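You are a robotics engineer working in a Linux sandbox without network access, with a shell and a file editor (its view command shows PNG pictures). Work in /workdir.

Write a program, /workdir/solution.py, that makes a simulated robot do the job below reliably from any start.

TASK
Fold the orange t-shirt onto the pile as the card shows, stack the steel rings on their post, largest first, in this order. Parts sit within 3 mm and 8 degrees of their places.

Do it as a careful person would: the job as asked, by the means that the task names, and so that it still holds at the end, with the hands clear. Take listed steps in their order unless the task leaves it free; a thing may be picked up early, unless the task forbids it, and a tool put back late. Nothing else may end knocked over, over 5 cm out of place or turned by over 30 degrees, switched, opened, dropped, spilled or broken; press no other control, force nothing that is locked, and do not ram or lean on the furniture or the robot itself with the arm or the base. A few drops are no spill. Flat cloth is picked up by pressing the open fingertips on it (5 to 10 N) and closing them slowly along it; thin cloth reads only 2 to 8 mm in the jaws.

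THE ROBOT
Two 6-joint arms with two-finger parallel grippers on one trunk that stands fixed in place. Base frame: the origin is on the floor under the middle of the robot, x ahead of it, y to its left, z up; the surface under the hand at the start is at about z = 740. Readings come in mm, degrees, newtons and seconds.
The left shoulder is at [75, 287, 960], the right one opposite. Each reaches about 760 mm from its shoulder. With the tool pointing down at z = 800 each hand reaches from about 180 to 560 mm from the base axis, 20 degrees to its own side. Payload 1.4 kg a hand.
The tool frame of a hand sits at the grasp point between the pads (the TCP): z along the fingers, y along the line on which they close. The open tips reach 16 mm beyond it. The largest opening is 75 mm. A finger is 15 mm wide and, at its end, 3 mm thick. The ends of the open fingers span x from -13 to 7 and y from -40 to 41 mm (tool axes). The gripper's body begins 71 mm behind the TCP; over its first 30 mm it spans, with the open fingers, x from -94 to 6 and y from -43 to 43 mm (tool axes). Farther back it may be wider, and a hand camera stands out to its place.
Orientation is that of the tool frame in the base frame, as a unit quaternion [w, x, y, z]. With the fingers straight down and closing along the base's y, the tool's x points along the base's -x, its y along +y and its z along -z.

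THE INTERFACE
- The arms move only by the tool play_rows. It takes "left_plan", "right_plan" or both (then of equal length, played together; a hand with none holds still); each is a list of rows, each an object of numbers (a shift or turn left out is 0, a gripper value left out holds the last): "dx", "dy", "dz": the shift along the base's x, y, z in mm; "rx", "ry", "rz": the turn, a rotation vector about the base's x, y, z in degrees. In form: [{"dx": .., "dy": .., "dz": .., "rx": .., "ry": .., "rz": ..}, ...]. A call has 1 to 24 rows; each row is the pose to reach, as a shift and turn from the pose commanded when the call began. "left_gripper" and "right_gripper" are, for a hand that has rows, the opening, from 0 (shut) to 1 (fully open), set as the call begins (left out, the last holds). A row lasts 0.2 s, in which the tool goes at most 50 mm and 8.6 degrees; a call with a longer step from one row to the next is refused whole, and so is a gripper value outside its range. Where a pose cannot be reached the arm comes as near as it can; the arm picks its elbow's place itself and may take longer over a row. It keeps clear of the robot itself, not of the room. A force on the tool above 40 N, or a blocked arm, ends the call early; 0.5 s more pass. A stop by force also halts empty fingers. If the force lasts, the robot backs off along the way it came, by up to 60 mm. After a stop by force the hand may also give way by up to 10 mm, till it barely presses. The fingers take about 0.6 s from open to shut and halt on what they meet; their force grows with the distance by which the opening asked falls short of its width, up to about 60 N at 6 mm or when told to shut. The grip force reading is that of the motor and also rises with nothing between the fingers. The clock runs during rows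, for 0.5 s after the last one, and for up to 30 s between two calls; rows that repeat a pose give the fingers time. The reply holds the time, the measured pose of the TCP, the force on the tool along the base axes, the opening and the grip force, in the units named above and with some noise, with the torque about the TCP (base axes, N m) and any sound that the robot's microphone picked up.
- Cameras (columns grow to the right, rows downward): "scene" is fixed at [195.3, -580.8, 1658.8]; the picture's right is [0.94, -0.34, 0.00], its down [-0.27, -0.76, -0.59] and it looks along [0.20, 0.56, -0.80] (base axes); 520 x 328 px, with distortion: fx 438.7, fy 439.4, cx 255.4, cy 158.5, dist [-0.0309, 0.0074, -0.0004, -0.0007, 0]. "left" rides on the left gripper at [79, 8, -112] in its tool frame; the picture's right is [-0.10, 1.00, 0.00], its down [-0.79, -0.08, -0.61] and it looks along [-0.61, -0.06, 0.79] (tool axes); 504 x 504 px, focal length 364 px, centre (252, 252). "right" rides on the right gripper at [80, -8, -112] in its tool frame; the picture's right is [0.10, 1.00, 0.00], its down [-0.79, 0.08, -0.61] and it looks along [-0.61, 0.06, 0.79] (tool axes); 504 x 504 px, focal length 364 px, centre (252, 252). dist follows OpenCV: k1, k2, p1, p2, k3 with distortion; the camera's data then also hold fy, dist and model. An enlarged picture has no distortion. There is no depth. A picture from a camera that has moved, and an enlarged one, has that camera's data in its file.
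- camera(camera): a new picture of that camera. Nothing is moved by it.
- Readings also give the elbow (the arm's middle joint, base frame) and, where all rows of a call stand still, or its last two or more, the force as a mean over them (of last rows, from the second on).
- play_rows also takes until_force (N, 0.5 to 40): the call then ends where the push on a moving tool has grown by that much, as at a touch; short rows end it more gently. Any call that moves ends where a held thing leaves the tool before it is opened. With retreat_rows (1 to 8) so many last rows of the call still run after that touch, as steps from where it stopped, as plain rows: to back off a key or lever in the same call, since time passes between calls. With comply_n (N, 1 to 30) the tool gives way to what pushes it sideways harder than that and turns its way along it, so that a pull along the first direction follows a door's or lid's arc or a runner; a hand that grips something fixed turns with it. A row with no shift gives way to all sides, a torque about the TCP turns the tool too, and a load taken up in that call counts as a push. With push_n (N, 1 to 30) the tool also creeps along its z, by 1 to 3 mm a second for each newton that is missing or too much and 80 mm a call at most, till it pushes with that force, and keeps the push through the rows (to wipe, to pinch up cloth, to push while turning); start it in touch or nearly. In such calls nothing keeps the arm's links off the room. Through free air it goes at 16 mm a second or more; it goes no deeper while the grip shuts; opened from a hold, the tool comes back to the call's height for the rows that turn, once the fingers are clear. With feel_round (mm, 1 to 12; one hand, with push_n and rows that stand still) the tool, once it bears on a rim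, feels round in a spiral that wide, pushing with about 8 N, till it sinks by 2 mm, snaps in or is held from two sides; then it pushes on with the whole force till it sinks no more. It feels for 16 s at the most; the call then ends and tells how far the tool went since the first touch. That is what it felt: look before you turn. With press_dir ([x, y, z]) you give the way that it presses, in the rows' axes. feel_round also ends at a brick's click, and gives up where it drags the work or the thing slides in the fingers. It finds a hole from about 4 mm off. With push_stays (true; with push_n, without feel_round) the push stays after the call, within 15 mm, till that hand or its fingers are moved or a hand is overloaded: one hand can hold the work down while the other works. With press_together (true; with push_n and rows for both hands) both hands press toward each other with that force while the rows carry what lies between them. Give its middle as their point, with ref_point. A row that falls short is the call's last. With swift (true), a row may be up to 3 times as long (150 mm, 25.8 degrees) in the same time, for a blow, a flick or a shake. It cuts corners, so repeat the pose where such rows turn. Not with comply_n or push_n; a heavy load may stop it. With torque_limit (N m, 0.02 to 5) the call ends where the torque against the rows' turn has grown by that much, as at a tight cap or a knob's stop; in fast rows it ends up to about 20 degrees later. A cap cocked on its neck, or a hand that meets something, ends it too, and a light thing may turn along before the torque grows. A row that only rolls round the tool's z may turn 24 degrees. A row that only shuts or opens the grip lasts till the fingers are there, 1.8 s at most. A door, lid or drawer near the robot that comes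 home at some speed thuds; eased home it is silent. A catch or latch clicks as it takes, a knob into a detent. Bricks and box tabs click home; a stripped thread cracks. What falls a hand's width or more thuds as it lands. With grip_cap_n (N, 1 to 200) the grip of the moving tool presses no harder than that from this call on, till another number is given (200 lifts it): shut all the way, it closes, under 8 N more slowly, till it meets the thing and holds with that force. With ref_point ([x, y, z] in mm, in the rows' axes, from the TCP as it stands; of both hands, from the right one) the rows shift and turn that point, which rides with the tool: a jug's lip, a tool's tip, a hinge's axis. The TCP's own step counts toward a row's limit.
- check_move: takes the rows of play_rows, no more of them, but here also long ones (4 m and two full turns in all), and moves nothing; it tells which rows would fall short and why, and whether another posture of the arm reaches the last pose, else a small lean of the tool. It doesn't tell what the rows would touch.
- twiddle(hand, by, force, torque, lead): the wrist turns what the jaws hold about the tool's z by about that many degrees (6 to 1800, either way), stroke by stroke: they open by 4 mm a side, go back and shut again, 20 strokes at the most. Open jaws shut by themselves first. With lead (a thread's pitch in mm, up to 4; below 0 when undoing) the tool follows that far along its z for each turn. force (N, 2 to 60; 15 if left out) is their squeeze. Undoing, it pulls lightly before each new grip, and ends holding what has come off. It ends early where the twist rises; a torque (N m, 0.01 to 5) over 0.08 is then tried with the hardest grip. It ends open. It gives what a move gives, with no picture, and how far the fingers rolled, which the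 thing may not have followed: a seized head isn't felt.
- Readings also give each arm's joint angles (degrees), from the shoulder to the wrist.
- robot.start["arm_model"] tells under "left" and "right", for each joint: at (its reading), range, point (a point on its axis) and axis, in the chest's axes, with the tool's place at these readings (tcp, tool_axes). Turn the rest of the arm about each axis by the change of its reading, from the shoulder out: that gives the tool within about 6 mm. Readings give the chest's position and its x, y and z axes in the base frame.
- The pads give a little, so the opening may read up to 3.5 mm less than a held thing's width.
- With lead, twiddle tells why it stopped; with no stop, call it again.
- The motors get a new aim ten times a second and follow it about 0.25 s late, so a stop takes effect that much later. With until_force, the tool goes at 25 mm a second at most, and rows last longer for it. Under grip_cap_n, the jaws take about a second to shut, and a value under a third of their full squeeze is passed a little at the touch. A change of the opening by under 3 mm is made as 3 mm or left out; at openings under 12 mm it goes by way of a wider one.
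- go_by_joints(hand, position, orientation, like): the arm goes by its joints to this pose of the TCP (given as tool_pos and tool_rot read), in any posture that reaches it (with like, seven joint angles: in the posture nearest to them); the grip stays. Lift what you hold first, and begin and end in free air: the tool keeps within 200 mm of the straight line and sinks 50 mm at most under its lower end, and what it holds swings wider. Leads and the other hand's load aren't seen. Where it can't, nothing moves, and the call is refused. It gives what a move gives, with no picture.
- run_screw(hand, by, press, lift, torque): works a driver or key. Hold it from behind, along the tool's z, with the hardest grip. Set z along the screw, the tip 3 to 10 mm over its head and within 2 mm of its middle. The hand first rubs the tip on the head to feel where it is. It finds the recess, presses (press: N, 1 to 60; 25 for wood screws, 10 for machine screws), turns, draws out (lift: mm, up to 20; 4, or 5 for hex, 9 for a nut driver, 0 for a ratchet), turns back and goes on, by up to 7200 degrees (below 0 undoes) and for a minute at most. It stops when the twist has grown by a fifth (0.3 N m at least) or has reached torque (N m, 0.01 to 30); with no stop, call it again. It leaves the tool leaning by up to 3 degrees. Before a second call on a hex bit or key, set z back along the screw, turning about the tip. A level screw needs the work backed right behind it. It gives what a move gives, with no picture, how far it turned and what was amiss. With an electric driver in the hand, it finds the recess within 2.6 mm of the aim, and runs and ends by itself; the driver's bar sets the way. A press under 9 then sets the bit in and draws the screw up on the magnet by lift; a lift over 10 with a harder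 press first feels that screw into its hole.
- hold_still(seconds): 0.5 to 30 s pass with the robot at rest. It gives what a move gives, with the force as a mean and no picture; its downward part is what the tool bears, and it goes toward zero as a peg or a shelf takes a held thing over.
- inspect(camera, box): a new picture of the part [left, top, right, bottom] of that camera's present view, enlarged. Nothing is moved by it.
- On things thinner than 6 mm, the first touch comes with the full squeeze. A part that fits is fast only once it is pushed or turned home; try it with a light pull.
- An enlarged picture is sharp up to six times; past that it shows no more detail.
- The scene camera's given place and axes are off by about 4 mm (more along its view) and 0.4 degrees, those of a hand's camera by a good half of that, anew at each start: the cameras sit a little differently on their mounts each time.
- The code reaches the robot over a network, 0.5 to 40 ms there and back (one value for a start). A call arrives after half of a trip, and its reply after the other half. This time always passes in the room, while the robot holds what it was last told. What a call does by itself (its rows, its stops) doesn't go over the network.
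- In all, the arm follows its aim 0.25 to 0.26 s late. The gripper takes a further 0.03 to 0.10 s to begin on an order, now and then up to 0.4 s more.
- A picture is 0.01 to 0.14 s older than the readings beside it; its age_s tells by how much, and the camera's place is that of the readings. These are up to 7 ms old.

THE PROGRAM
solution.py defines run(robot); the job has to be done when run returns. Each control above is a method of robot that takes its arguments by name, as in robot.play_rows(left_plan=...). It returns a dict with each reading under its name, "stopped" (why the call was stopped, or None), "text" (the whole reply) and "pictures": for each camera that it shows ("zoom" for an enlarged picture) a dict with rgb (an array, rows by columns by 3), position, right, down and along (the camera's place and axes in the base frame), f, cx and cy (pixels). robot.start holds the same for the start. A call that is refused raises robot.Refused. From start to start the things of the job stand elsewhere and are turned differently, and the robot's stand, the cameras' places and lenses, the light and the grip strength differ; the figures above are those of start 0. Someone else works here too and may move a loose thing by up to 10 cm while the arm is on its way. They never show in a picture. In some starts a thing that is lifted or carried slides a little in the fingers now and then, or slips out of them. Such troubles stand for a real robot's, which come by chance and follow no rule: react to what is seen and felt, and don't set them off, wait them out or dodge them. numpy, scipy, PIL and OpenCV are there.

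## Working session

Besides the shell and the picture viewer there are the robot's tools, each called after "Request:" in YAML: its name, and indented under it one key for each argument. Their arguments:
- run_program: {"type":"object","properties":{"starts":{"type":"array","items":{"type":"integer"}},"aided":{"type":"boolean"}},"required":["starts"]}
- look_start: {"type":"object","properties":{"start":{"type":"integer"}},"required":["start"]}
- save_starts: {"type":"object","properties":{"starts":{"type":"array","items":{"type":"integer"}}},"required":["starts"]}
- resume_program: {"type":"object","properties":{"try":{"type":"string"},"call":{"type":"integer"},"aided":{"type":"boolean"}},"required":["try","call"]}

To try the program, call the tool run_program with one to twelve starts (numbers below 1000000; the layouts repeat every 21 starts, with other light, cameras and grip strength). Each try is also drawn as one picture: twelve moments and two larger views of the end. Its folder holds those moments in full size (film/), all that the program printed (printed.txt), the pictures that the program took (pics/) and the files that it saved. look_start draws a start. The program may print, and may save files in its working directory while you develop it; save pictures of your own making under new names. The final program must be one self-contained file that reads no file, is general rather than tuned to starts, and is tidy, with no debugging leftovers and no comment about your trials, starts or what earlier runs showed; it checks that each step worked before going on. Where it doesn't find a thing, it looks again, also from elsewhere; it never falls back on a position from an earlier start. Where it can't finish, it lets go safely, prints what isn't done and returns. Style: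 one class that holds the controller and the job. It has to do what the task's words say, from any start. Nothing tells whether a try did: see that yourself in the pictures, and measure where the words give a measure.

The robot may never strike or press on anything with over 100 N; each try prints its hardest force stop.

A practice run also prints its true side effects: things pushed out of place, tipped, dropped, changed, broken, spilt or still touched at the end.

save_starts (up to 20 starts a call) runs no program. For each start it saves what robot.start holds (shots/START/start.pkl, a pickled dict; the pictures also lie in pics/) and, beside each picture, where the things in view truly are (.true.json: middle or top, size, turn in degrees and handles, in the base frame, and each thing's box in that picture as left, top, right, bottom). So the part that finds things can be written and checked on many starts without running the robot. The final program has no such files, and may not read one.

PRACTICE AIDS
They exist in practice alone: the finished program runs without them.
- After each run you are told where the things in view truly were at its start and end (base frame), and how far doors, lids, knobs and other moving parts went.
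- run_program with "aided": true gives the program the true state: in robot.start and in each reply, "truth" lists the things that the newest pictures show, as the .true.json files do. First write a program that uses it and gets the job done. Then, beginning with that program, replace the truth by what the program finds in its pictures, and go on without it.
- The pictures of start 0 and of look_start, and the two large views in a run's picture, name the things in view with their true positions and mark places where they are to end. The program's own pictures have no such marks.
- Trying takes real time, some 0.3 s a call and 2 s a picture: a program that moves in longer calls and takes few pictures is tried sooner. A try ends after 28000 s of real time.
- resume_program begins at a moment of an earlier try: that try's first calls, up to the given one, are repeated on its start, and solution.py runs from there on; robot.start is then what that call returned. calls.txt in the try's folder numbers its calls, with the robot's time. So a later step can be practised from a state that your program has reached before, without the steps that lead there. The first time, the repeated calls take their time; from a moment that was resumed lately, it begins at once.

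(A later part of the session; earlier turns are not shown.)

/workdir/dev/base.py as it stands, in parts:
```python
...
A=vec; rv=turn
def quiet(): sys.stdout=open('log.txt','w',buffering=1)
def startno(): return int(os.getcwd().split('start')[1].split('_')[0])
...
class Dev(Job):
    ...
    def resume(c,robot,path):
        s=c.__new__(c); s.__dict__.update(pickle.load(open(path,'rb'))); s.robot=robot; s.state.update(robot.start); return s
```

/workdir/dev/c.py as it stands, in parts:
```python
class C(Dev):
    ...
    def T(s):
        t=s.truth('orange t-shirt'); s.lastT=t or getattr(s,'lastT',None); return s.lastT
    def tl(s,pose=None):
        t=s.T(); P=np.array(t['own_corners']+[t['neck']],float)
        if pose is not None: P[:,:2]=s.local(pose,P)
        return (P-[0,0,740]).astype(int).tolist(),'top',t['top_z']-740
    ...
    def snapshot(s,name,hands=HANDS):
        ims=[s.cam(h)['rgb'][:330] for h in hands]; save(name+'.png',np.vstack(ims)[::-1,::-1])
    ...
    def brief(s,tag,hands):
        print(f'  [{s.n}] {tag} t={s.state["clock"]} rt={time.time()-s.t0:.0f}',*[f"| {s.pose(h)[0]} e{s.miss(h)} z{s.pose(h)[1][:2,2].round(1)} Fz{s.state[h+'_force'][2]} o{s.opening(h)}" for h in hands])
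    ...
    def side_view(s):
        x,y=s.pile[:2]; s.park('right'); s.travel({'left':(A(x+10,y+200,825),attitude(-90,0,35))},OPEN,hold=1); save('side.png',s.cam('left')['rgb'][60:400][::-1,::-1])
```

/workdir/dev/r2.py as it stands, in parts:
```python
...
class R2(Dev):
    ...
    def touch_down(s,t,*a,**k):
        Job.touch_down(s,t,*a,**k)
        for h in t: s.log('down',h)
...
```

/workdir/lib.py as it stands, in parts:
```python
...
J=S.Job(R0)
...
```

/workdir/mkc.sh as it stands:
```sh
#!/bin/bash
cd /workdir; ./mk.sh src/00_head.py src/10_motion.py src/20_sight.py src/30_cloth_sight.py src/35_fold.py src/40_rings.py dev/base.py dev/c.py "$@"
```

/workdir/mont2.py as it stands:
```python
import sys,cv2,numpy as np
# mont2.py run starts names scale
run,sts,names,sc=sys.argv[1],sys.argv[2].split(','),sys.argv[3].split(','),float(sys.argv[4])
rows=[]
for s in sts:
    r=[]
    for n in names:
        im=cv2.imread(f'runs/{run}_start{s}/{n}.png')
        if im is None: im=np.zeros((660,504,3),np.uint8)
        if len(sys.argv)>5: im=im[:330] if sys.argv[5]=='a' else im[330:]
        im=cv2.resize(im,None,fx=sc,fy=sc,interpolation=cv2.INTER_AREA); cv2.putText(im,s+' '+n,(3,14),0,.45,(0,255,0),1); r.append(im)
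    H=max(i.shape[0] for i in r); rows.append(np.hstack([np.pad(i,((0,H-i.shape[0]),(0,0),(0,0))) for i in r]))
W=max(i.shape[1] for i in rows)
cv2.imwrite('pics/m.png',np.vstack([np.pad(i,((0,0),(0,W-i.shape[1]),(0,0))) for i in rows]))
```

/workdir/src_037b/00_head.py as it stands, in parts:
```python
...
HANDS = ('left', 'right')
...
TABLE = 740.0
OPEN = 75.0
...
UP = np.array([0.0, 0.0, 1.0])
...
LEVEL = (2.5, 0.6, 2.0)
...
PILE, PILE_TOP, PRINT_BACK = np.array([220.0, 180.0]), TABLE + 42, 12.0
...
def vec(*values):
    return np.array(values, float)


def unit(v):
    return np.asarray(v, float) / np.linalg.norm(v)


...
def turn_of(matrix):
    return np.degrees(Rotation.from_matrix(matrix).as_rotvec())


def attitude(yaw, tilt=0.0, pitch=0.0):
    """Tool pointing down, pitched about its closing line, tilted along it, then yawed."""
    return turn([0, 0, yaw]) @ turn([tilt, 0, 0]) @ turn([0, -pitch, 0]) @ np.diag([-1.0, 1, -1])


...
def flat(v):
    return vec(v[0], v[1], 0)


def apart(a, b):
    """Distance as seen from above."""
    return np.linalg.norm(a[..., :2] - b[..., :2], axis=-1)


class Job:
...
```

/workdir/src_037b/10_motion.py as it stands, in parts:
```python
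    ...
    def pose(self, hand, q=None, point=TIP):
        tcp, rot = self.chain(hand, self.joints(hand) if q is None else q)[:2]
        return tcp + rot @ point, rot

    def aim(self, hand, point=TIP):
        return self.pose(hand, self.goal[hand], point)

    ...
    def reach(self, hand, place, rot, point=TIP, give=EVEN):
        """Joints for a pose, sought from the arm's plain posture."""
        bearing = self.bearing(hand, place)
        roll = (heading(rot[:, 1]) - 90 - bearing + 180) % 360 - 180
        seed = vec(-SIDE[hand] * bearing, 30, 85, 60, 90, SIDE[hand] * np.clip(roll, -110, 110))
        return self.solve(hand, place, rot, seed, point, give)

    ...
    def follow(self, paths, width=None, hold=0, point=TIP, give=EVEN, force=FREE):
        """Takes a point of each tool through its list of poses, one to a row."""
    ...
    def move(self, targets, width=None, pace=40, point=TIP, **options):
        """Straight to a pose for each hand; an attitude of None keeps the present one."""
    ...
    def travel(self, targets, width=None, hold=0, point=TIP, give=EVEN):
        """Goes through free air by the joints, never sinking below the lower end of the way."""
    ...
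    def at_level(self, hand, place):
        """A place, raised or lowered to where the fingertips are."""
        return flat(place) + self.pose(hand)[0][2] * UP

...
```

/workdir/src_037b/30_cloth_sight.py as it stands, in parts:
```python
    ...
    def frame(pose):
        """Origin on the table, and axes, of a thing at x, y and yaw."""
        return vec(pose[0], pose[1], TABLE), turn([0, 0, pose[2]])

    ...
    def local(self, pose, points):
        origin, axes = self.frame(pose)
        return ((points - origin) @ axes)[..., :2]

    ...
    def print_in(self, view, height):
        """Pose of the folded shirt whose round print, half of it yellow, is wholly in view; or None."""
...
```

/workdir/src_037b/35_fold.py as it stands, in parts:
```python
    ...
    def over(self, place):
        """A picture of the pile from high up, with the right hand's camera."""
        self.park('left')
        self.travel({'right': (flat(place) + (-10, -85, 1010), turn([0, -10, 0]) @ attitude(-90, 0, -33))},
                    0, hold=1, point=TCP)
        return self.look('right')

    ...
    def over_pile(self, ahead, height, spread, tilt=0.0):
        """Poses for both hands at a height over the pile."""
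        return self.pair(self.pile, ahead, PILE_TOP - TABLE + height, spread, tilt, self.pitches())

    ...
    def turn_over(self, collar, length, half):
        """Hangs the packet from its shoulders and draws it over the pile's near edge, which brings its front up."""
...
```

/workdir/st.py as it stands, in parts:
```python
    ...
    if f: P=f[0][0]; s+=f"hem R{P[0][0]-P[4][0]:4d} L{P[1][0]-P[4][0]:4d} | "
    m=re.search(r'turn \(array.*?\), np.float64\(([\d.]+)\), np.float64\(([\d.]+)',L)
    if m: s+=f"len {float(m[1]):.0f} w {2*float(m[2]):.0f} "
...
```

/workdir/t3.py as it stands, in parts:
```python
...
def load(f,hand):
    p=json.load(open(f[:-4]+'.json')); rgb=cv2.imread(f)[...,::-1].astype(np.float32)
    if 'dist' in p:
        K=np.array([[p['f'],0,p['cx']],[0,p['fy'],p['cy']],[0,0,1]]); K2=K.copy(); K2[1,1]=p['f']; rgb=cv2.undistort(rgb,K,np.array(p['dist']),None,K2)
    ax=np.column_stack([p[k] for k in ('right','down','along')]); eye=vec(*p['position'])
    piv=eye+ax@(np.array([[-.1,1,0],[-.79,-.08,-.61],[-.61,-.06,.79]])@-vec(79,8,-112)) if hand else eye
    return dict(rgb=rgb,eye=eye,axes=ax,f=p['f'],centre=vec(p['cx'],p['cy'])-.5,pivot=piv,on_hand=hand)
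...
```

View /workdir/pics/m.png

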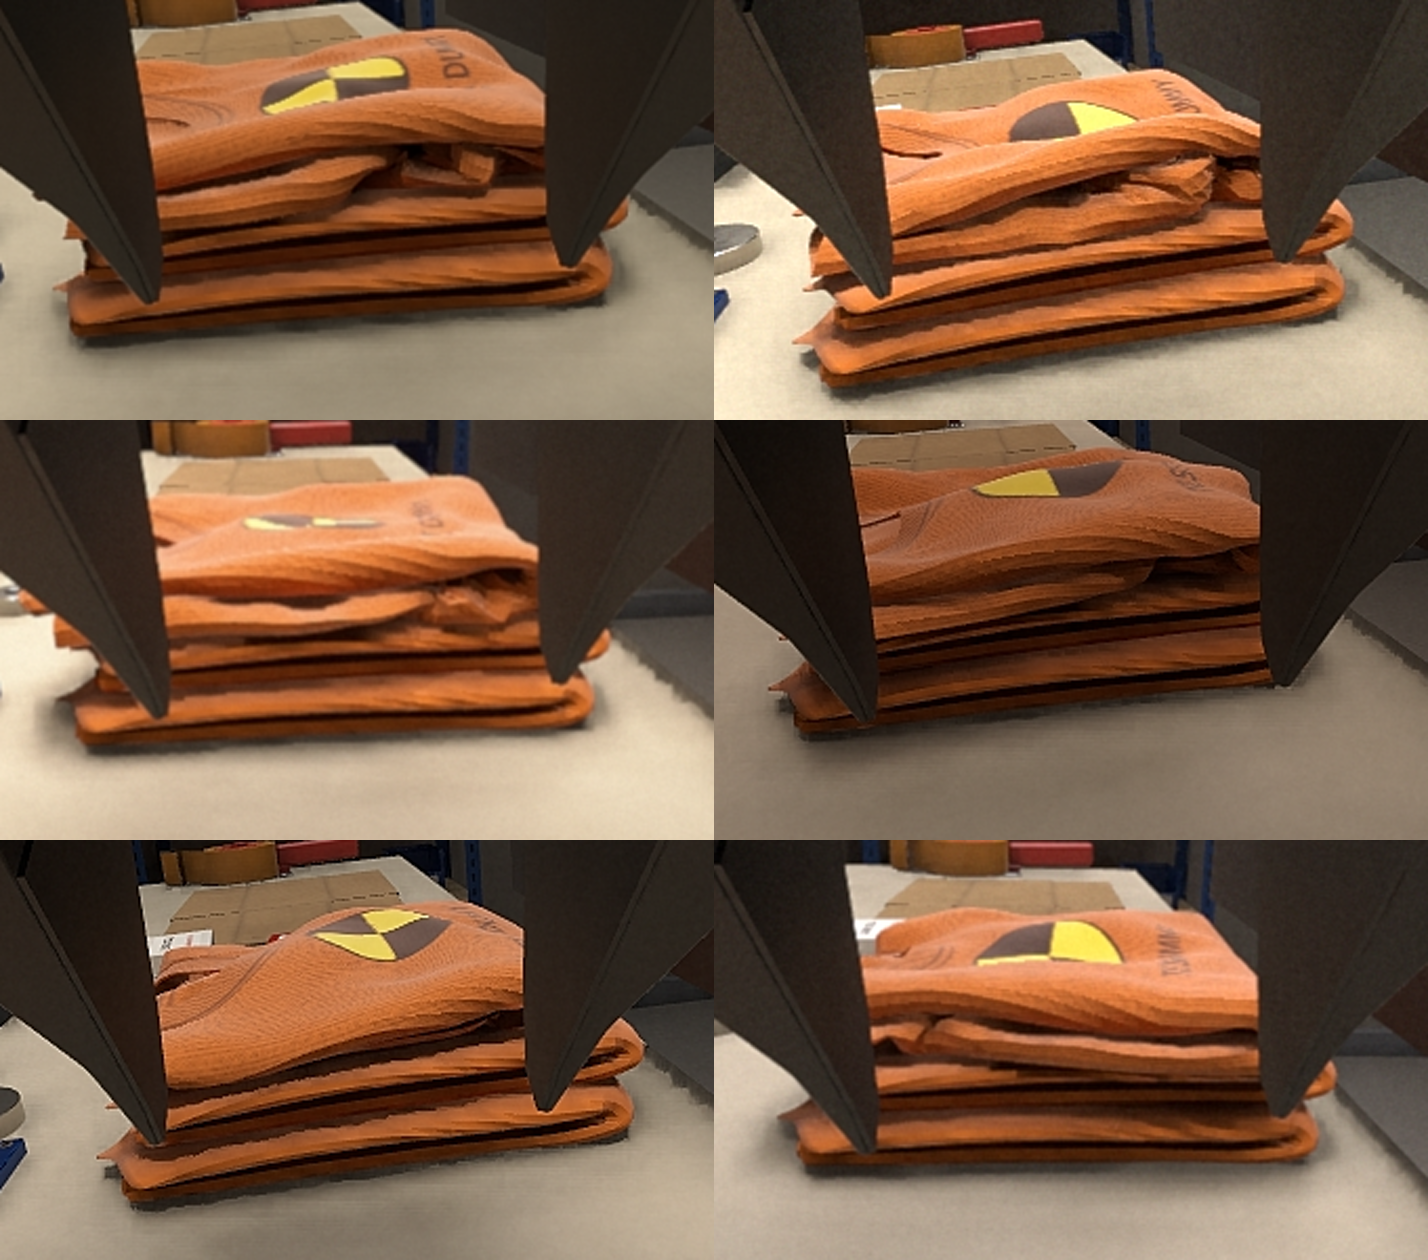

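```bash
cd /workdir && cat > dev/g2.py <<'E'

import traceback
class G(C):
    m=0
    def carry(s,pairs,**k):
        if len(pairs)!=22: return C.carry(s,pairs,**k)
        for a,b in ((0,2),(2,4),(4,7),(7,10),(10,13),(13,17),(17,22)):
            Job.carry(s,pairs[a:b]); s.snapshot(f'm{s.m}'); s.m+=1; t=s.T(); P=np.array(t['corners']+[t['centre']]); 
            print('STEP',b,[np.r_[s.local(s.tp,s.pose(h)[0]),s.pose(h)[0][2]-782].astype(int).tolist() for h in HANDS],np.c_[s.local(s.tp,P),P[:,2]-782].astype(int).tolist(),'hem',s.tl(s.tp)[0][:2])
def run(robot):
    quiet(); st=startno(); b=G.resume(robot,f'/workdir/runs/037_start{st}/ck_turn.pkl')
    turn_args={3092:(A(286,204.1,-7.9),228.7,89.4),3182:(A(298.6,219.4,-8.4),235.4,89.0),3252:(A(282.4,207,-8.2),240.5,88.4)}[st]
    try:
        b.k=100
        b.turn_over(*turn_args)
        b.over(b.perch); b.side_view()
    except Exception: print(traceback.format_exc())
E
./mkc.sh dev/r2.py dev/g2.py
```

```text
(no output)
```

Request:
resume_program:
  try: "037_start3252"
  call: 105
  aided: true

```text
start 3252: the program ran to its end; ended at 238 s after 63 calls; force stops 0; side effects: none; picture: runs/039_start3252/film.png
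truly, at the start (base frame, mm): orange t-shirt middle [429.0, 319.0, 742.0], its own corners (two of the hem, then the upper outer ends) [[205.0, 143.0, 742.0], [190.0, 476.0, 742.0], [533.0, 577.0, 743.0], [555.0, 72.0, 743.0]], the middle of its top edge [632.0, 328.0, 742.0], 100% lying open; large ballast ring middle [500.0, -172.0, 746.0], turned -149.0 degrees; medium ballast ring middle [581.0, -50.0, 746.0], turned 150.0 degrees; small ballast ring middle [587.0, -274.0, 746.0], turned 142.0 degrees; tiny ballast ring middle [490.0, 4.0, 746.0], turned -142.0 degrees; folded orange t-shirt middle [295.0, -117.0, 771.0], turned -96.0 degrees; folded orange t-shirt middle [305.0, -120.0, 750.0], turned -99.0 degrees; gauge block box middle [320.0, -360.0, 754.0], turned -94.0 degrees; probe box middle [230.0, -360.0, 755.0], turned -87.0 degrees; load cell box middle [410.0, -360.0, 760.0], turned -85.0 degrees; address label middle [560.0, -380.0, 815.0], turned -90.0 degrees; label feeder middle [586.0, -380.0, 777.0], turned -90.0 degrees
truly, at the end (base frame, mm): orange t-shirt middle [294.0, -121.0, 800.0], its own corners (two of the hem, then the upper outer ends) [[391.0, -70.0, 789.0], [368.0, -195.0, 788.0], [334.0, -63.0, 797.0], [301.0, -188.0, 801.0]], the middle of its top edge [395.0, -133.0, 788.0], 23% lying open; large ballast ring middle [500.0, -172.0, 746.0], turned -149.0 degrees; medium ballast ring middle [581.0, -50.0, 746.0], turned 150.0 degrees; small ballast ring middle [587.0, -274.0, 746.0], turned 142.0 degrees; tiny ballast ring middle [490.0, 4.0, 746.0], turned -142.0 degrees; folded orange t-shirt middle [295.0, -117.0, 771.0], turned -96.0 degrees; folded orange t-shirt middle [305.0, -120.0, 750.0], turned -99.0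 degrees; probe box middle [230.0, -360.0, 755.0], turned -87.0 degrees; gauge block box middle [320.0, -360.0, 754.0], turned -94.0 degrees; load cell box middle [410.0, -360.0, 760.0], turned -85.0 degrees; brown carton left bottom flap middle [250.0, -560.0, 748.0], turned to 0.0 degrees (shut 90.0, open 0.0); brown carton left wall middle [335.0, -560.0, 748.0], turned to 2.0 degrees (shut 90.0, open 0.0); address label middle [560.0, -380.0, 815.0], turned -90.0 degrees; brown carton front bottom flap middle [246.0, -595.0, 742.0], turned to 0.0 degrees (shut 90.0, open 0.0); brown carton left top flap middle [420.0, -560.0, 748.0], turned to 0.0 degrees (shut 90.0, open 0.0); brown carton middle [335.0, -595.0, 742.0], turned -90.0 degrees
truly, parts that move: brown carton left bottom flap turns from 90 (shut) to 0 (open) degrees: 0 at the start, 0 to 0 on the way, 0 at the end; brown carton left wall turns from 90 (shut) to 0 (open) degrees: 2 at the start, 2 to 2 on the way, 2 at the end; brown carton front bottom flap turns from 90 (shut) to 0 (open) degrees: 0 at the start, 0 to 0 on the way, 0 at the end; brown carton left top flap turns from 90 (shut) to 0 (open) degrees: 0 at the start, 0 to 0 on the way, 0 at the end; brown carton front top flap turns from 90 (shut) to 0 (open) degrees: 0 at the start, 0 to 0 on the way, 0 at the end
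```

```bash
cd /workdir; sed -E 's/np.float64//g; s/array//g' runs/039_start3252/log.txt | cut -c1-250 | grep -E "STEP|hang|laid|freed|RESULT|Trace|Error"; python3 mont2.py 039 3252 t1,m0,m1,m2,m3,m4,m5,m6 0.75; python3 - <<'E'
import cv2,numpy as np
im=cv2.imread('/workdir/pics/m.png'); w=im.shape[1]//2
cv2.imwrite('/workdir/pics/m.png',np.vstack([im[:,:w],im[:,w:2*w]]))
E
```

```text
  hang [[-127, 63, 254], [-143, -64, 265], [-112, 65, 212], [-128, -64, 213], [-162, 8, 224]] top 281.0
STEP 2 [[-127, 49, 171], [-131, -72, 170]] [[-183, -46, 163], [-107, -91, 54], [-62, 69, 65], [-123, 95, 182], [-113, -1, 112]] hem [[-126, 62, 227], [-136, -64, 237]]
STEP 4 [[-128, 50, 155], [-129, -70, 153]] [[-181, -45, 147], [-95, -82, 39], [-62, 71, 47], [-122, 96, 165], [-112, 0, 93]] hem [[-124, 63, 210], [-134, -63, 218]]
STEP 7 [[-92, 51, 127], [-91, -71, 129]] [[-121, -90, 33], [-54, -74, 44], [-29, 70, 31], [-84, 96, 139], [-86, 0, 70]] hem [[-87, 64, 185], [-91, -65, 192]]
STEP 10 [[-56, 49, 107], [-60, -73, 105]] [[-110, -92, 18], [-24, -72, 30], [-31, 91, 64], [-102, 80, 3], [-64, -1, 54]] hem [[-50, 62, 164], [-57, -69, 167]]
STEP 13 [[-24, 47, 84], [-27, -74, 83]] [[-102, -91, 22], [-13, -85, 58], [-4, 93, 95], [-100, 79, 7], [-45, -1, 42]] hem [[-17, 60, 142], [-22, -69, 144]]
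STEP 17 [[9, 47, 56], [3, -75, 55]] [[-87, -90, 27], [13, -92, 70], [32, 90, 66], [-85, 79, 8], [-23, -2, 29]] hem [[20, 58, 115], [11, -71, 114]]
STEP 22 [[33, 44, 31], [30, -75, 29]] [[-72, -91, 29], [42, -94, 41], [58, 86, 38], [-75, 80, 17], [-8, -3, 20]] hem [[48, 60, 93], [40, -73, 85]]
  [156] laid t=218.8 rt=387 | [430.1 -79.9 798.9] e[ 2.1  2.7 -1.1] z[-0.2 -0.6] Fz0.4 o35.8 | [ 411.3 -209.9  798.6] e[ 0.2  0.4 -1.4] z[-0.1  0.5] Fz0.5 o35.8
  laid [[90, 56, 49], [80, -69, 48], [33, 57, 57], [13, -69, 61], [101, -5, 49]] top 95.0
  freed [[90, 56, 49], [80, -69, 48], [33, 57, 57], [13, -69, 61], [101, -5, 48]] top 95.0
RESULT rect [[-73, -91], [79, -96], [90, 92], [-76, 80]] own [[90, 56, 49], [80, -69, 48], [33, 57, 57], [13, -69, 61], [101, -5, 48]] top 95.0 pile [ 295. -117.   -6.]
```

View /workdir/pics/m.png

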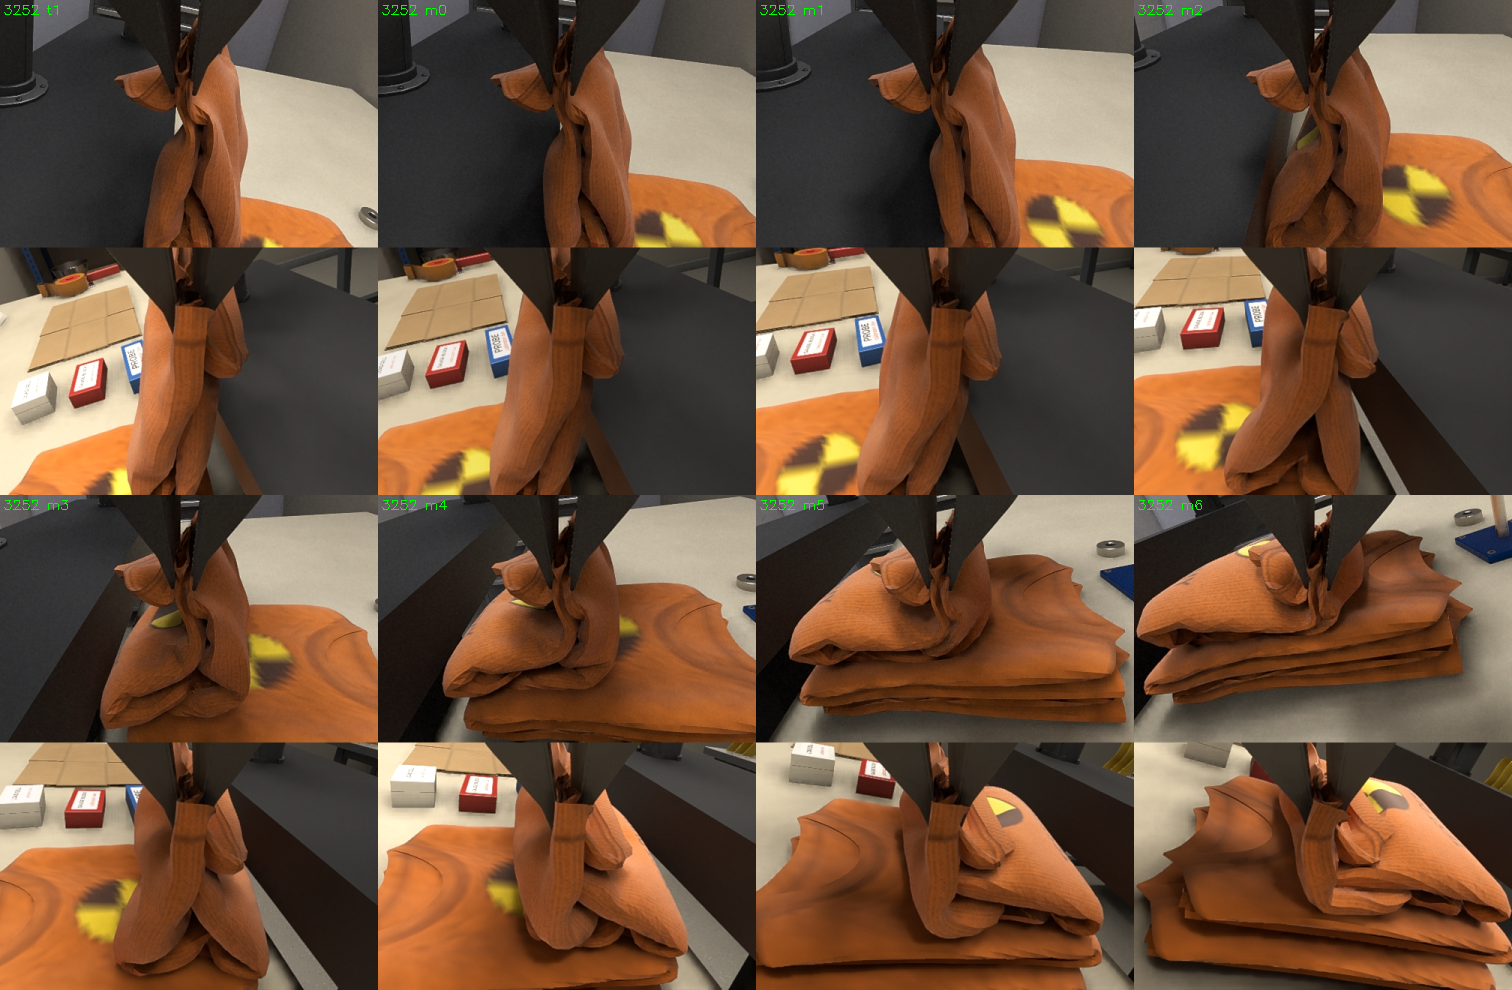

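```bash
cd /workdir && cat > dev/g3.py <<'E'

import traceback
class G(C):
    def pull(s,start,way,force):
        hand,rot='right',attitude(s.pile[2],0,-15)
        s.travel({hand:(start+60*UP,rot)},OPEN,give=LEVEL)
        s.touch_down({hand:(start+8*UP,rot)},force,LEVEL)
        origin,lead=s.pose(hand)[0],way+4*unit(way)
        for _ in range(4):
            begin=s.aim(hand)[0]; n=int(apart(begin,origin+lead)/7)+1
            s.follow({hand:[(s.at_level(hand,begin+(origin+lead-begin)*k/n)-UP,rot) for k in range(1,n+1)]},hold=1,give=LEVEL,force=force*(0.6*unit(way)-UP))
            rest=flat(origin+way-s.pose(hand)[0]); s.brief(f'slid rest {rest} F{s.state["right_force"]}',[hand])
            if rest@unit(way)<3: break
            lead=lead+rest
        s.snapshot(f'p{s.rn}',['right'])
        s.move({hand:(flat(s.pose(hand)[0])+(start[2]+60)*UP,None)},pace=20,give=LEVEL)
def run(robot):
    quiet(); st=startno(); b=G.resume(robot,f'/workdir/runs/037_start{st}/ck_turn.pkl')
    turn_args={3092:(A(286,204.1,-7.9),228.7,89.4),3182:(A(298.6,219.4,-8.4),235.4,89.0),3252:(A(282.4,207,-8.2),240.5,88.4)}[st]
    try:
        b.k=100; b.o['end']-=30; mark=A(270.7,-116.8,-8.2)
        b.turn_over(*turn_args)
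        def offset():
            seen=b.print_in(b.over(b.perch),PILE_TOP+28); d=A(*b.local(mark,seen),seen[2]-mark[2]); print('OFFSET',d); return d
        d=offset()
        for at,force,pull in ((60,2,20),(60,4,15)):
            o,ax=b.frame(b.pile); start=o+ax@A(d[0]-PRINT_BACK+at,d[1],PILE_TOP-TABLE+10)
            b.pull(start,pull*ax[:,0],force)
            print('PULL',at,force,pull); d=offset()
        b.side_view()
    except Exception: print(traceback.format_exc())
E
./mkc.sh dev/r2.py dev/g3.py
```

```text
(no output)
```

Request:
resume_program:
  try: "037_start3252"
  call: 105
  aided: true

```text
start 3252: the program ran to its end; ended at 266 s after 61 calls; force stops 0; side effects: none; picture: runs/040_start3252/film.png
truly, at the start (base frame, mm): orange t-shirt middle [429.0, 319.0, 742.0], its own corners (two of the hem, then the upper outer ends) [[205.0, 143.0, 742.0], [190.0, 476.0, 742.0], [533.0, 577.0, 743.0], [555.0, 72.0, 743.0]], the middle of its top edge [632.0, 328.0, 742.0], 100% lying open; large ballast ring middle [500.0, -172.0, 746.0], turned -149.0 degrees; medium ballast ring middle [581.0, -50.0, 746.0], turned 150.0 degrees; small ballast ring middle [587.0, -274.0, 746.0], turned 142.0 degrees; tiny ballast ring middle [490.0, 4.0, 746.0], turned -142.0 degrees; folded orange t-shirt middle [295.0, -117.0, 771.0], turned -96.0 degrees; folded orange t-shirt middle [305.0, -120.0, 750.0], turned -99.0 degrees; gauge block box middle [320.0, -360.0, 754.0], turned -94.0 degrees; probe box middle [230.0, -360.0, 755.0], turned -87.0 degrees; load cell box middle [410.0, -360.0, 760.0], turned -85.0 degrees; address label middle [560.0, -380.0, 815.0], turned -90.0 degrees; label feeder middle [586.0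, -380.0, 777.0], turned -90.0 degrees
truly, at the end (base frame, mm): orange t-shirt middle [288.0, -123.0, 799.0], its own corners (two of the hem, then the upper outer ends) [[369.0, -64.0, 789.0], [368.0, -190.0, 787.0], [313.0, -58.0, 803.0], [305.0, -188.0, 802.0]], the middle of its top edge [392.0, -113.0, 783.0], 23% lying open; large ballast ring middle [500.0, -172.0, 746.0], turned -149.0 degrees; medium ballast ring middle [581.0, -50.0, 746.0], turned 150.0 degrees; small ballast ring middle [587.0, -274.0, 746.0], turned 142.0 degrees; tiny ballast ring middle [490.0, 4.0, 746.0], turned -142.0 degrees; probe box middle [230.0, -360.0, 755.0], turned -87.0 degrees; folded orange t-shirt middle [305.0, -123.0, 771.0], turned -92.0 degrees; folded orange t-shirt middle [315.0, -121.0, 750.0], turned -94.0 degrees; gauge block box middle [320.0, -360.0, 754.0], turned -94.0 degrees; load cell box middle [410.0, -360.0, 760.0], turned -85.0 degrees; brown carton left bottom flap middle [250.0, -560.0, 748.0], turned to 0.0 degrees (shut 90.0, open 0.0); brown carton left wall middle [335.0, -560.0, 748.0], turned to 2.0 degrees (shut 90.0, open 0.0); address label middle [560.0, -380.0, 815.0], turned -90.0 degrees; brown carton front bottom flap middle [246.0, -595.0, 742.0], turned to 0.0 degrees (shut 90.0, open 0.0); brown carton left top flap middle [420.0, -560.0, 748.0], turned to 0.0 degrees (shut 90.0, open 0.0); brown carton middle [335.0, -595.0, 742.0], turned -90.0 degrees
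truly, parts that move: brown carton left wall turns from 90 (shut) to 0 (open) degrees: 2 at the start, 2 to 2 on the way, 2 at the end; brown carton left bottom flap turns from 90 (shut) to 0 (open) degrees: 0 at the start, 0 to 0 on the way, 0 at the end; brown carton left top flap turns from 90 (shut) to 0 (open) degrees: 0 at the start, 0 to 0 on the way, 0 at the end; brown carton front bottom flap turns from 90 (shut) to 0 (open) degrees: 0 at the start, 0 to 0 on the way, 0 at the end
```

```bash
cd /workdir; sed -E 's/np.float64//g; s/array//g' runs/040_start3252/log.txt | cut -c1-250 | awk '/hang/{f=1} f' | grep -v carried; python3 mont2.py 040 3252 res0,res1,res2,side 1
```

```text
  hang [[-126, 65, 266], [-142, -62, 268], [-115, 69, 213], [-129, -63, 216], [-163, 6, 231]] top 280.0
  [135] laid t=212.1 rt=320 | [399.  -80.2 800.3] e[ 0.6 -2.2  0.3] z[-0.3 -0.5] Fz-0.8 o36.1 | [ 380.4 -206.3  799.6] e[-0.9  0.7 -0.4] z[-0.1  0.5] Fz0.4 o35.6
  laid [[60, 58, 49], [60, -65, 47], [2, 63, 63], [-11, -66, 66], [76, 1, 46]] top 91.0
  freed [[60, 58, 49], [60, -65, 47], [2, 63, 63], [-11, -66, 66], [76, 1, 46]] top 91.0
RESULT rect [[-96, -89], [68, -88], [57, 96], [-91, 82]] own [[60, 58, 49], [60, -65, 47], [2, 63, 63], [-11, -66, 66], [76, 1, 46]] top 91.0 pile [ 295. -117.   -6.]
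  print [ 255.  -118.2   -0.5]
OFFSET [-15.4  -3.7   7.7]
  [149] down [0.0, 0.0] t=235.0 rt=400 | [ 326.7 -132.   795.8] e[ 0.3 -0.2  2. ] z[-0.3  0. ] Fz5.0 o75.0
  [150] slid rest [2. 3. 0.] F[-4.6, -0.1, 3.0] t=236.6 rt=414 | [ 344.5 -137.6  795.7] e[-5.9 -2.5  0.9] z[-0.3  0. ] Fz3.0 o75.0
PULL 60 2 20
RESULT rect [[-87, -91], [72, -87], [70, 87], [-93, 82]] own [[62, 59, 49], [64, -65, 47], [5, 63, 63], [-2, -65, 63], [84, 9, 43]] top 85.0 pile [ 295. -117.   -6.]
  print [ 263.3 -119.2    0.2]
OFFSET [-7.  -3.5  8.4]
  [158] down [0.0, 0.0] t=250.2 rt=456 | [ 337.8 -132.4  794.5] e[3.2 0.3 1.6] z[-0.2  0. ] Fz8.1 o74.8
  [159] slid rest [-6.7  1.6  0. ] F[-5.2, -0.5, 4.4] t=251.8 rt=471 | [ 359.5 -136.   794. ] e[ 2.8 -1.1  0.5] z[-0.3  0. ] Fz4.4 o74.8
PULL 60 4 15
RESULT rect [[-93, 80], [-82, -92], [93, -66], [69, 90]] own [[61, 61, 49], [65, -64, 47], [5, 65, 63], [2, -64, 62], [86, 13, 43]] top 85.0 pile [ 305. -123.   -2.]
  print [ 276.  -127.5    7.5]
OFFSET [ 6.7 -9.8 15.7]
```

View /workdir/pics/m.png

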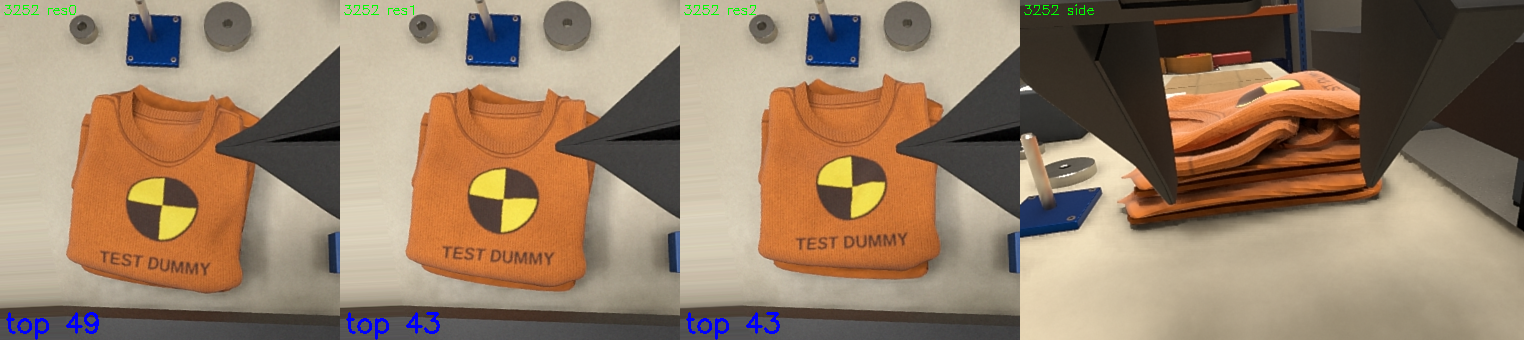

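```bash
cd /workdir && cat > loss.py <<'E'
import pickle,glob,numpy as np,sys
def loss(t):
    C=np.array(t['corners']); O=np.array(t['own_corners']); n=np.array(t['neck'])
    d=np.linalg.norm(C[:,:2]-n[:2],axis=1); F=C[np.argsort(-d)[:2]]; e=F[1,:2]-F[0,:2]; e/=np.linalg.norm(e); u=np.array([-e[1],e[0]]); u*=np.sign((n[:2]-F[0,:2])@u)
    a=(n[:2]-F[0,:2])@u; h=((O[:2,:2]-F[0,:2])@u).mean(); return f"neck {a:.0f} hem {h:.0f} loss {434-a-h:.0f} top {t['top_z']-740:.0f}"
for d in sorted(glob.glob(f'runs/{sys.argv[1]}_start*')):
    out=[]
    for f in sorted(glob.glob(d+'/v*.pkl')):
        v=pickle.load(open(f,'rb'))
        if 'poses' not in v: break
        t=[t for t in v['truth'] if t['name']=='orange t-shirt']
        if t and t[0]['lies_open']<0.33 and f.endswith(('_left.pkl','_right.pkl')):
            s=loss(t[0])
            if s not in out: out.append(s)
    print(d[-4:],' | '.join(out))
E
python3 loss.py 037; grep -l "check_move\|row" runs/0[23]*/log.txt | head -0; grep -l -E "^-175 " runs/*/log.txt
```

```text
3027 neck 215 hem 180 loss 39 top 49 | neck 215 hem 190 loss 29 top 51 | neck 199 hem 179 loss 56 top 74
3064 neck 215 hem 169 loss 50 top 43 | neck 215 hem 172 loss 47 top 39 | neck 184 hem 178 loss 72 top 77
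3070 neck 225 hem 168 loss 41 top 46 | neck 227 hem 170 loss 37 top 38 | neck 203 hem 172 loss 59 top 75
3092 neck 211 hem 175 loss 48 top 49 | neck 210 hem 176 loss 48 top 44 | neck 186 hem 182 loss 66 top 80
3116 neck 219 hem 154 loss 61 top 49 | neck 221 hem 154 loss 59 top 46 | neck 182 hem 155 loss 97 top 83
3129 neck 211 hem 145 loss 78 top 48 | neck 211 hem 148 loss 75 top 47 | neck 189 hem 176 loss 70 top 76
3157 neck 198 hem 155 loss 81 top 51 | neck 204 hem 162 loss 68 top 47 | neck 190 hem 183 loss 61 top 77
3182 neck 215 hem 156 loss 63 top 53 | neck 214 hem 157 loss 63 top 42 | neck 179 hem 167 loss 87 top 78
3205 neck 221 hem 167 loss 46 top 46 | neck 201 hem 149 loss 84 top 45 | neck 154 hem 156 loss 124 top 80
3229 neck 223 hem 184 loss 27 top 41 | neck 224 hem 185 loss 25 top 41 | neck 192 hem 175 loss 67 top 79
3252 neck 210 hem 160 loss 64 top 52 | neck 213 hem 164 loss 57 top 49 | neck 182 hem 160 loss 91 top 79
3256 neck 231 hem 151 loss 52 top 47 | neck 233 hem 155 loss 46 top 45 | neck 183 hem 165 loss 86 top 81
runs/032_start1/log.txt
```

```bash
cd /workdir && grep -E "^-(92|175|255) " runs/032_start1/log.txt | cut -c1-330 | sed -E 's/the (left|right) hand/\1/g' | awk 'NR%2==0' | head -30; grep -n "carried\|hang" runs/040_start3252/log.txt | cut -c1-200 | head; sed -n 120,136p runs/040_start3252/calls.txt
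```

```text
-92 -25 200 every row is in reach
-92 -25 130 right hand would fall short: row 5, 6 (row 5: the arm would meet the robot's body; short by 4.0 mm and 0.0 degrees; no clear posture reaches the last pose from here; it does with the tool turned by [-12.0, 9.0, 0.0] degrees about the base axes)
-92 -12 200 every row is in reach
-92 -12 130 every row is in reach
-92 0 200 every row is in reach
-92 0 130 every row is in reach
-92 10 200 every row is in reach
-92 10 130 every row is in reach
-175 -25 200 right hand would fall short: row 5, 6 (row 5: the arm would meet the robot's body; short by 14.0 mm and 0.0 degrees; no clear posture reaches the last pose from here; it does with the tool turned by [-14.0, 0.0, -6.0] degrees about the base axes)
-175 -25 130 right hand would fall short: row 3, 4, 5, 6 (row 3: the arm would meet the robot's body; short by 4.0 mm and 0.0 degrees; no clear posture reaches the last pose from here)
-175 -12 200 every row is in reach
-175 -12 130 right hand would fall short: row 4, 5, 6 (row 4: the arm would meet the robot's body; short by 5.0 mm and 0.0 degrees; no clear posture reaches the last pose from here; it does with the tool turned by [-29.0, 0.0, -6.0] degrees about the base axes)
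-175 0 200 every row is in reach
-175 0 130 right hand would fall short: row 6 (row 6: the arm would meet the robot's body; short by 18.0 mm and 0.0 degrees; no clear posture reaches the last pose from here; it does with the tool turned by [-11.0, 10.0, 4.0] degrees about the base axes)
-175 10 200 every row is in reach
-175 10 130 every row is in reach
-255 -25 200 right hand would fall short: row 5, 6 (row 5: the arm would meet the robot's body; short by 16.0 mm and 3.0 degrees; no clear posture reaches the last pose from here)
-255 -25 130 right hand would fall short: row 2, 3, 4, 5, 6 (row 2: the arm would meet the robot's body; short by 10.0 mm and 0.0 degrees; no clear posture reaches the last pose from here)
-255 -12 200 right hand would fall short: row 6 (row 6: the arm would meet the robot's body; short by 4.0 mm and 2.0 degrees; no clear posture reaches the last pose from here)
-255 -12 130 right hand would fall short: row 4, 5, 6 (row 4: the arm would meet the robot's body; short by 17.0 mm and 0.0 degrees; no clear posture reaches the last pose from here)
-255 0 200 every row is in reach
-255 0 130 right hand would fall short: row 5, 6 (row 5: the arm would meet the robot's body; short by 9.0 mm and 0.0 degrees; no clear posture reaches the last pose from here; it does with the tool turned by [0.0, 28.0, 10.0] degrees about the base axes)
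-255 10 200 every row is in reach
-255 10 130 right hand would fall short: row 6 (row 6: the arm would meet the robot's body; short by 7.0 mm and 0.0 degrees; no clear posture reaches the last pose from here; it does with the tool turned by [-10.0, 10.0, 5.0] degrees about the base axes)
6:  [124] carried t=195.6 rt=111 | [422.7 247.9 816.3] e[-0.  -1.  -0.1] z[ 0.1 -0.5] Fz-1.7 o8.1 | [409.  121.3 818.1] e[-0.2  1.9  4. ] z[0.2 0.5] Fz-1.7 o7.8
10:  [129] carried t=198.5 rt=150 | [400.  251.  975.5] e[-2.  -0.9 -3.5] z[ 0.2 -0.5] Fz-1.0 o8.1 | [381.3 123.9 974.1] e[-2.1  0.9 -4.9] z[0.4 0.4] Fz-1.8 o7.6
11:  [130] carried t=203.4 rt=202 | [170.4 -53.1 981.3] e[-1.  -5.2  2.3] z[ 0.  -0.5] Fz-1.9 o8.1 | [ 156.7 -174.7  982. ] e[2.5 2.2 3. ] z[0.2 0.5] Fz2.1 o7.6
12:  hang [[-126, 65, 266], [-142, -62, 268], [-115, 69, 213], [-129, -63, 216], [-163, 6, 231]] top 280.0
13:  [133] carried t=208.8 rt=281 | [305.1 -72.5 813.7] e[-0.1 -6.8  5.7] z[-0.5 -0.5] Fz1.6 o8.1 | [ 290.3 -189.3  809.8] e[2.1 5.4 1.8] z[-0.3  0.6] Fz1.9 o7.6
14:  [135] carried t=212.1 rt=320 | [399.  -80.2 800.3] e[ 0.6 -2.2  0.3] z[-0.3 -0.5] Fz-0.8 o36.1 | [ 380.4 -206.3  799.6] e[-0.9  0.7 -0.4] z[-0.1  0.5] Fz0.4 o35.6
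120 192.5 s play_rows
121 193.9 s play_rows
122 194.0 s camera
123 194.0 s camera
124 195.6 s play_rows
125 195.7 s camera
126 195.7 s camera
127 195.8 s camera
128 195.8 s camera
129 198.5 s play_rows
130 203.4 s play_rows
131 203.5 s camera
132 203.5 s camera
133 208.8 s play_rows
134 209.8 s play_rows
135 212.1 s play_rows
136 212.1 s camera
```

```bash
cd /workdir && ./mkc.sh && cat lib.py | head -20; python3 - <<'E'
from lib import *
import numpy as np
np.set_printoptions(precision=0,suppress=True,linewidth=200)
print({h:J.arms[h]['range'].tolist() for h in HANDS})
J.bend=52
for px,py,yaw in ((285,-95,0),(295,-117,-7),(288,-175,3),(293,-240,2),(305,-255,7)):
  J.pile=vec(px,py,yaw)
  for tilt in (3,20,35):
    out=[]
    for u,h in ((-132,150),(-160,190),(-160,120)):
      for hand in HANDS:
        p,R=J.over_pile(u,h,vec(58,-58),tilt)[hand]
        q=J.reach(hand,p,R,give=LEVEL); a,Rn=J.pose(hand,q)
        out.append(f"{hand[0]}{np.linalg.norm(a-p):.0f}/{np.linalg.norm(turn_of(Rn@R.T)):.0f}"+(f" {q}" if h==120 else ''))
    print(py,tilt,*out)
E
```

```text
import cv2,numpy as np,glob,pickle,importlib.util,re,json,ast
np.set_printoptions(precision=1,suppress=True,linewidth=170)
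spec=importlib.util.spec_from_file_location('sol','/workdir/solution.py'); S=importlib.util.module_from_spec(spec); spec.loader.exec_module(S)
globals().update({k:v for k,v in vars(S).items() if not k.startswith('__')})
class R0: start=pickle.load(open('/workdir/shots/0/start.pkl','rb'))
J=S.Job(R0)
def camview(h,q):
    tcp,rot=J.chain(h,q)[:2]; sg=SIDE[h]
    ax=rot@np.array([[-.1*sg,1,0],[-.79,-.08*sg,-.61],[-.61,-.06*sg,.79]]).T
    return dict(eye=tcp+rot@[79,8*sg,-112],axes=ax,f=364,centre=np.array([251.5,251.5]),on_hand=True,rgb=np.zeros((504,504,3)),pivot=tcp)
{'left': [[-148.0, 173.0], [-88.0, 118.0], [2.0, 175.0], [-88.0, 88.0], [2.0, 178.0], [-118.0, 118.0]], 'right': [[-148.0, 173.0], [-88.0, 118.0], [2.0, 175.0], [-88.0, 88.0], [2.0, 178.0], [-118.0, 118.0]]}
-95 3 l0/0 r0/0 l0/0 r0/0 l0/0 [ 75.  -1. 123.  29.  80. -11.] r0/0 [ 52. -43. 148.  53.  70. -33.]
-95 20 l0/0 r0/0 l0/0 r0/0 l0/0 [ 66.   5. 119.  34.  62. -13.] r0/0 [ 37. -25. 142.  60.  55. -47.]
-95 35 l0/0 r0/0 l0/0 r0/1 l0/0 [ 59.  12. 114.  39.  47. -16.] r0/0 [ 29.  -8. 136.  68.  48. -57.]
-117 3 l0/0 r0/0 l0/0 r0/0 l0/0 [ 71.   2. 120.  32.  75. -22.] r0/0 [ 52. -45. 148.  52.  73. -27.]
-117 20 l0/0 r0/0 l0/0 r0/0 l0/0 [ 63.  10. 112.  41.  58. -24.] r0/0 [ 35. -29. 143.  58.  56. -41.]
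-117 35 l0/0 r0/0 l0/0 r0/0 l0/0 [ 57.  20. 104.  51.  45. -28.] r0/0 [ 26. -12. 138.  66.  47. -52.]
-175 3 l0/0 r0/0 l0/0 r5/8 l0/0 [ 79.  13. 110.  22.  83.  -5.] r0/0 [ 14. -46. 146.  77.  65. -78.]
-175 20 l0/0 r0/1 l0/0 r11/25 l0/0 [ 71.  16. 108.  24.  65.  -2.] r0/0 [ 10. -24. 141.  80.  63. -83.]
-175 35 l0/0 r6/12 l0/0 r18/33 l0/0 [ 65.  21. 106.  25.  50.   1.] r0/0 [  8.  -6. 135.  84.  63. -85.]
-240 3 l0/0 r0/3 l0/0 r22/26 l0/0 [ 79.  22. 102.  15.  82.  -5.] r0/0 [ -15.  -41.  144.   85.   73. -108.]
-240 20 l0/0 r1/19 l0/0 r34/38 l0/0 [ 73.  25. 100.  16.  65.   1.] r0/0 [  -8.  -21.  139.   85.   75. -100.]
-240 35 l0/0 r6/27 l0/0 r33/49 l0/0 [68. 29. 98. 15. 51.  8.] r0/12 [  6.  -7. 135.  85.  81. -86.]
-255 3 l0/0 r0/2 l0/0 r23/28 l0/0 [80. 27. 94. 17. 86. -0.] r0/5 [ -18.  -35.  142.   82.   79. -115.]
-255 20 l0/0 r1/20 l0/0 r28/42 l0/0 [74. 29. 93. 16. 69.  6.] r0/0 [ -16.  -14.  135.   85.   80. -112.]
-255 35 l0/0 r4/43 l0/0 r33/50 l0/0 [69. 32. 93. 13. 55. 13.] r0/14 [  2.  -3. 132.  85.  88. -94.]
```

```bash
cd /workdir && python3 - <<'E'
import cv2,numpy as np
rows=[]
for s in (3229,3070,3252,3129,3157):
    r=[]
    for n in ('o3','o4','o5'):
        im=cv2.imread(f'runs/037_start{s}/{n}.png'); im=cv2.resize(im,None,fx=.5,fy=.5,interpolation=cv2.INTER_AREA); cv2.putText(im,f'{s} {n}',(3,14),0,.45,(0,255,0),1); r.append(im)
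    for n in ('h3','tp'):
        im=cv2.imread(f'runs/037_start{s}/{n}.png'); r.append(cv2.resize(im[:330],(428,280),interpolation=cv2.INTER_AREA))
    rows.append(np.hstack(r))
cv2.imwrite('pics/m.png',np.vstack(rows))
E
```

```text
(no output)
```

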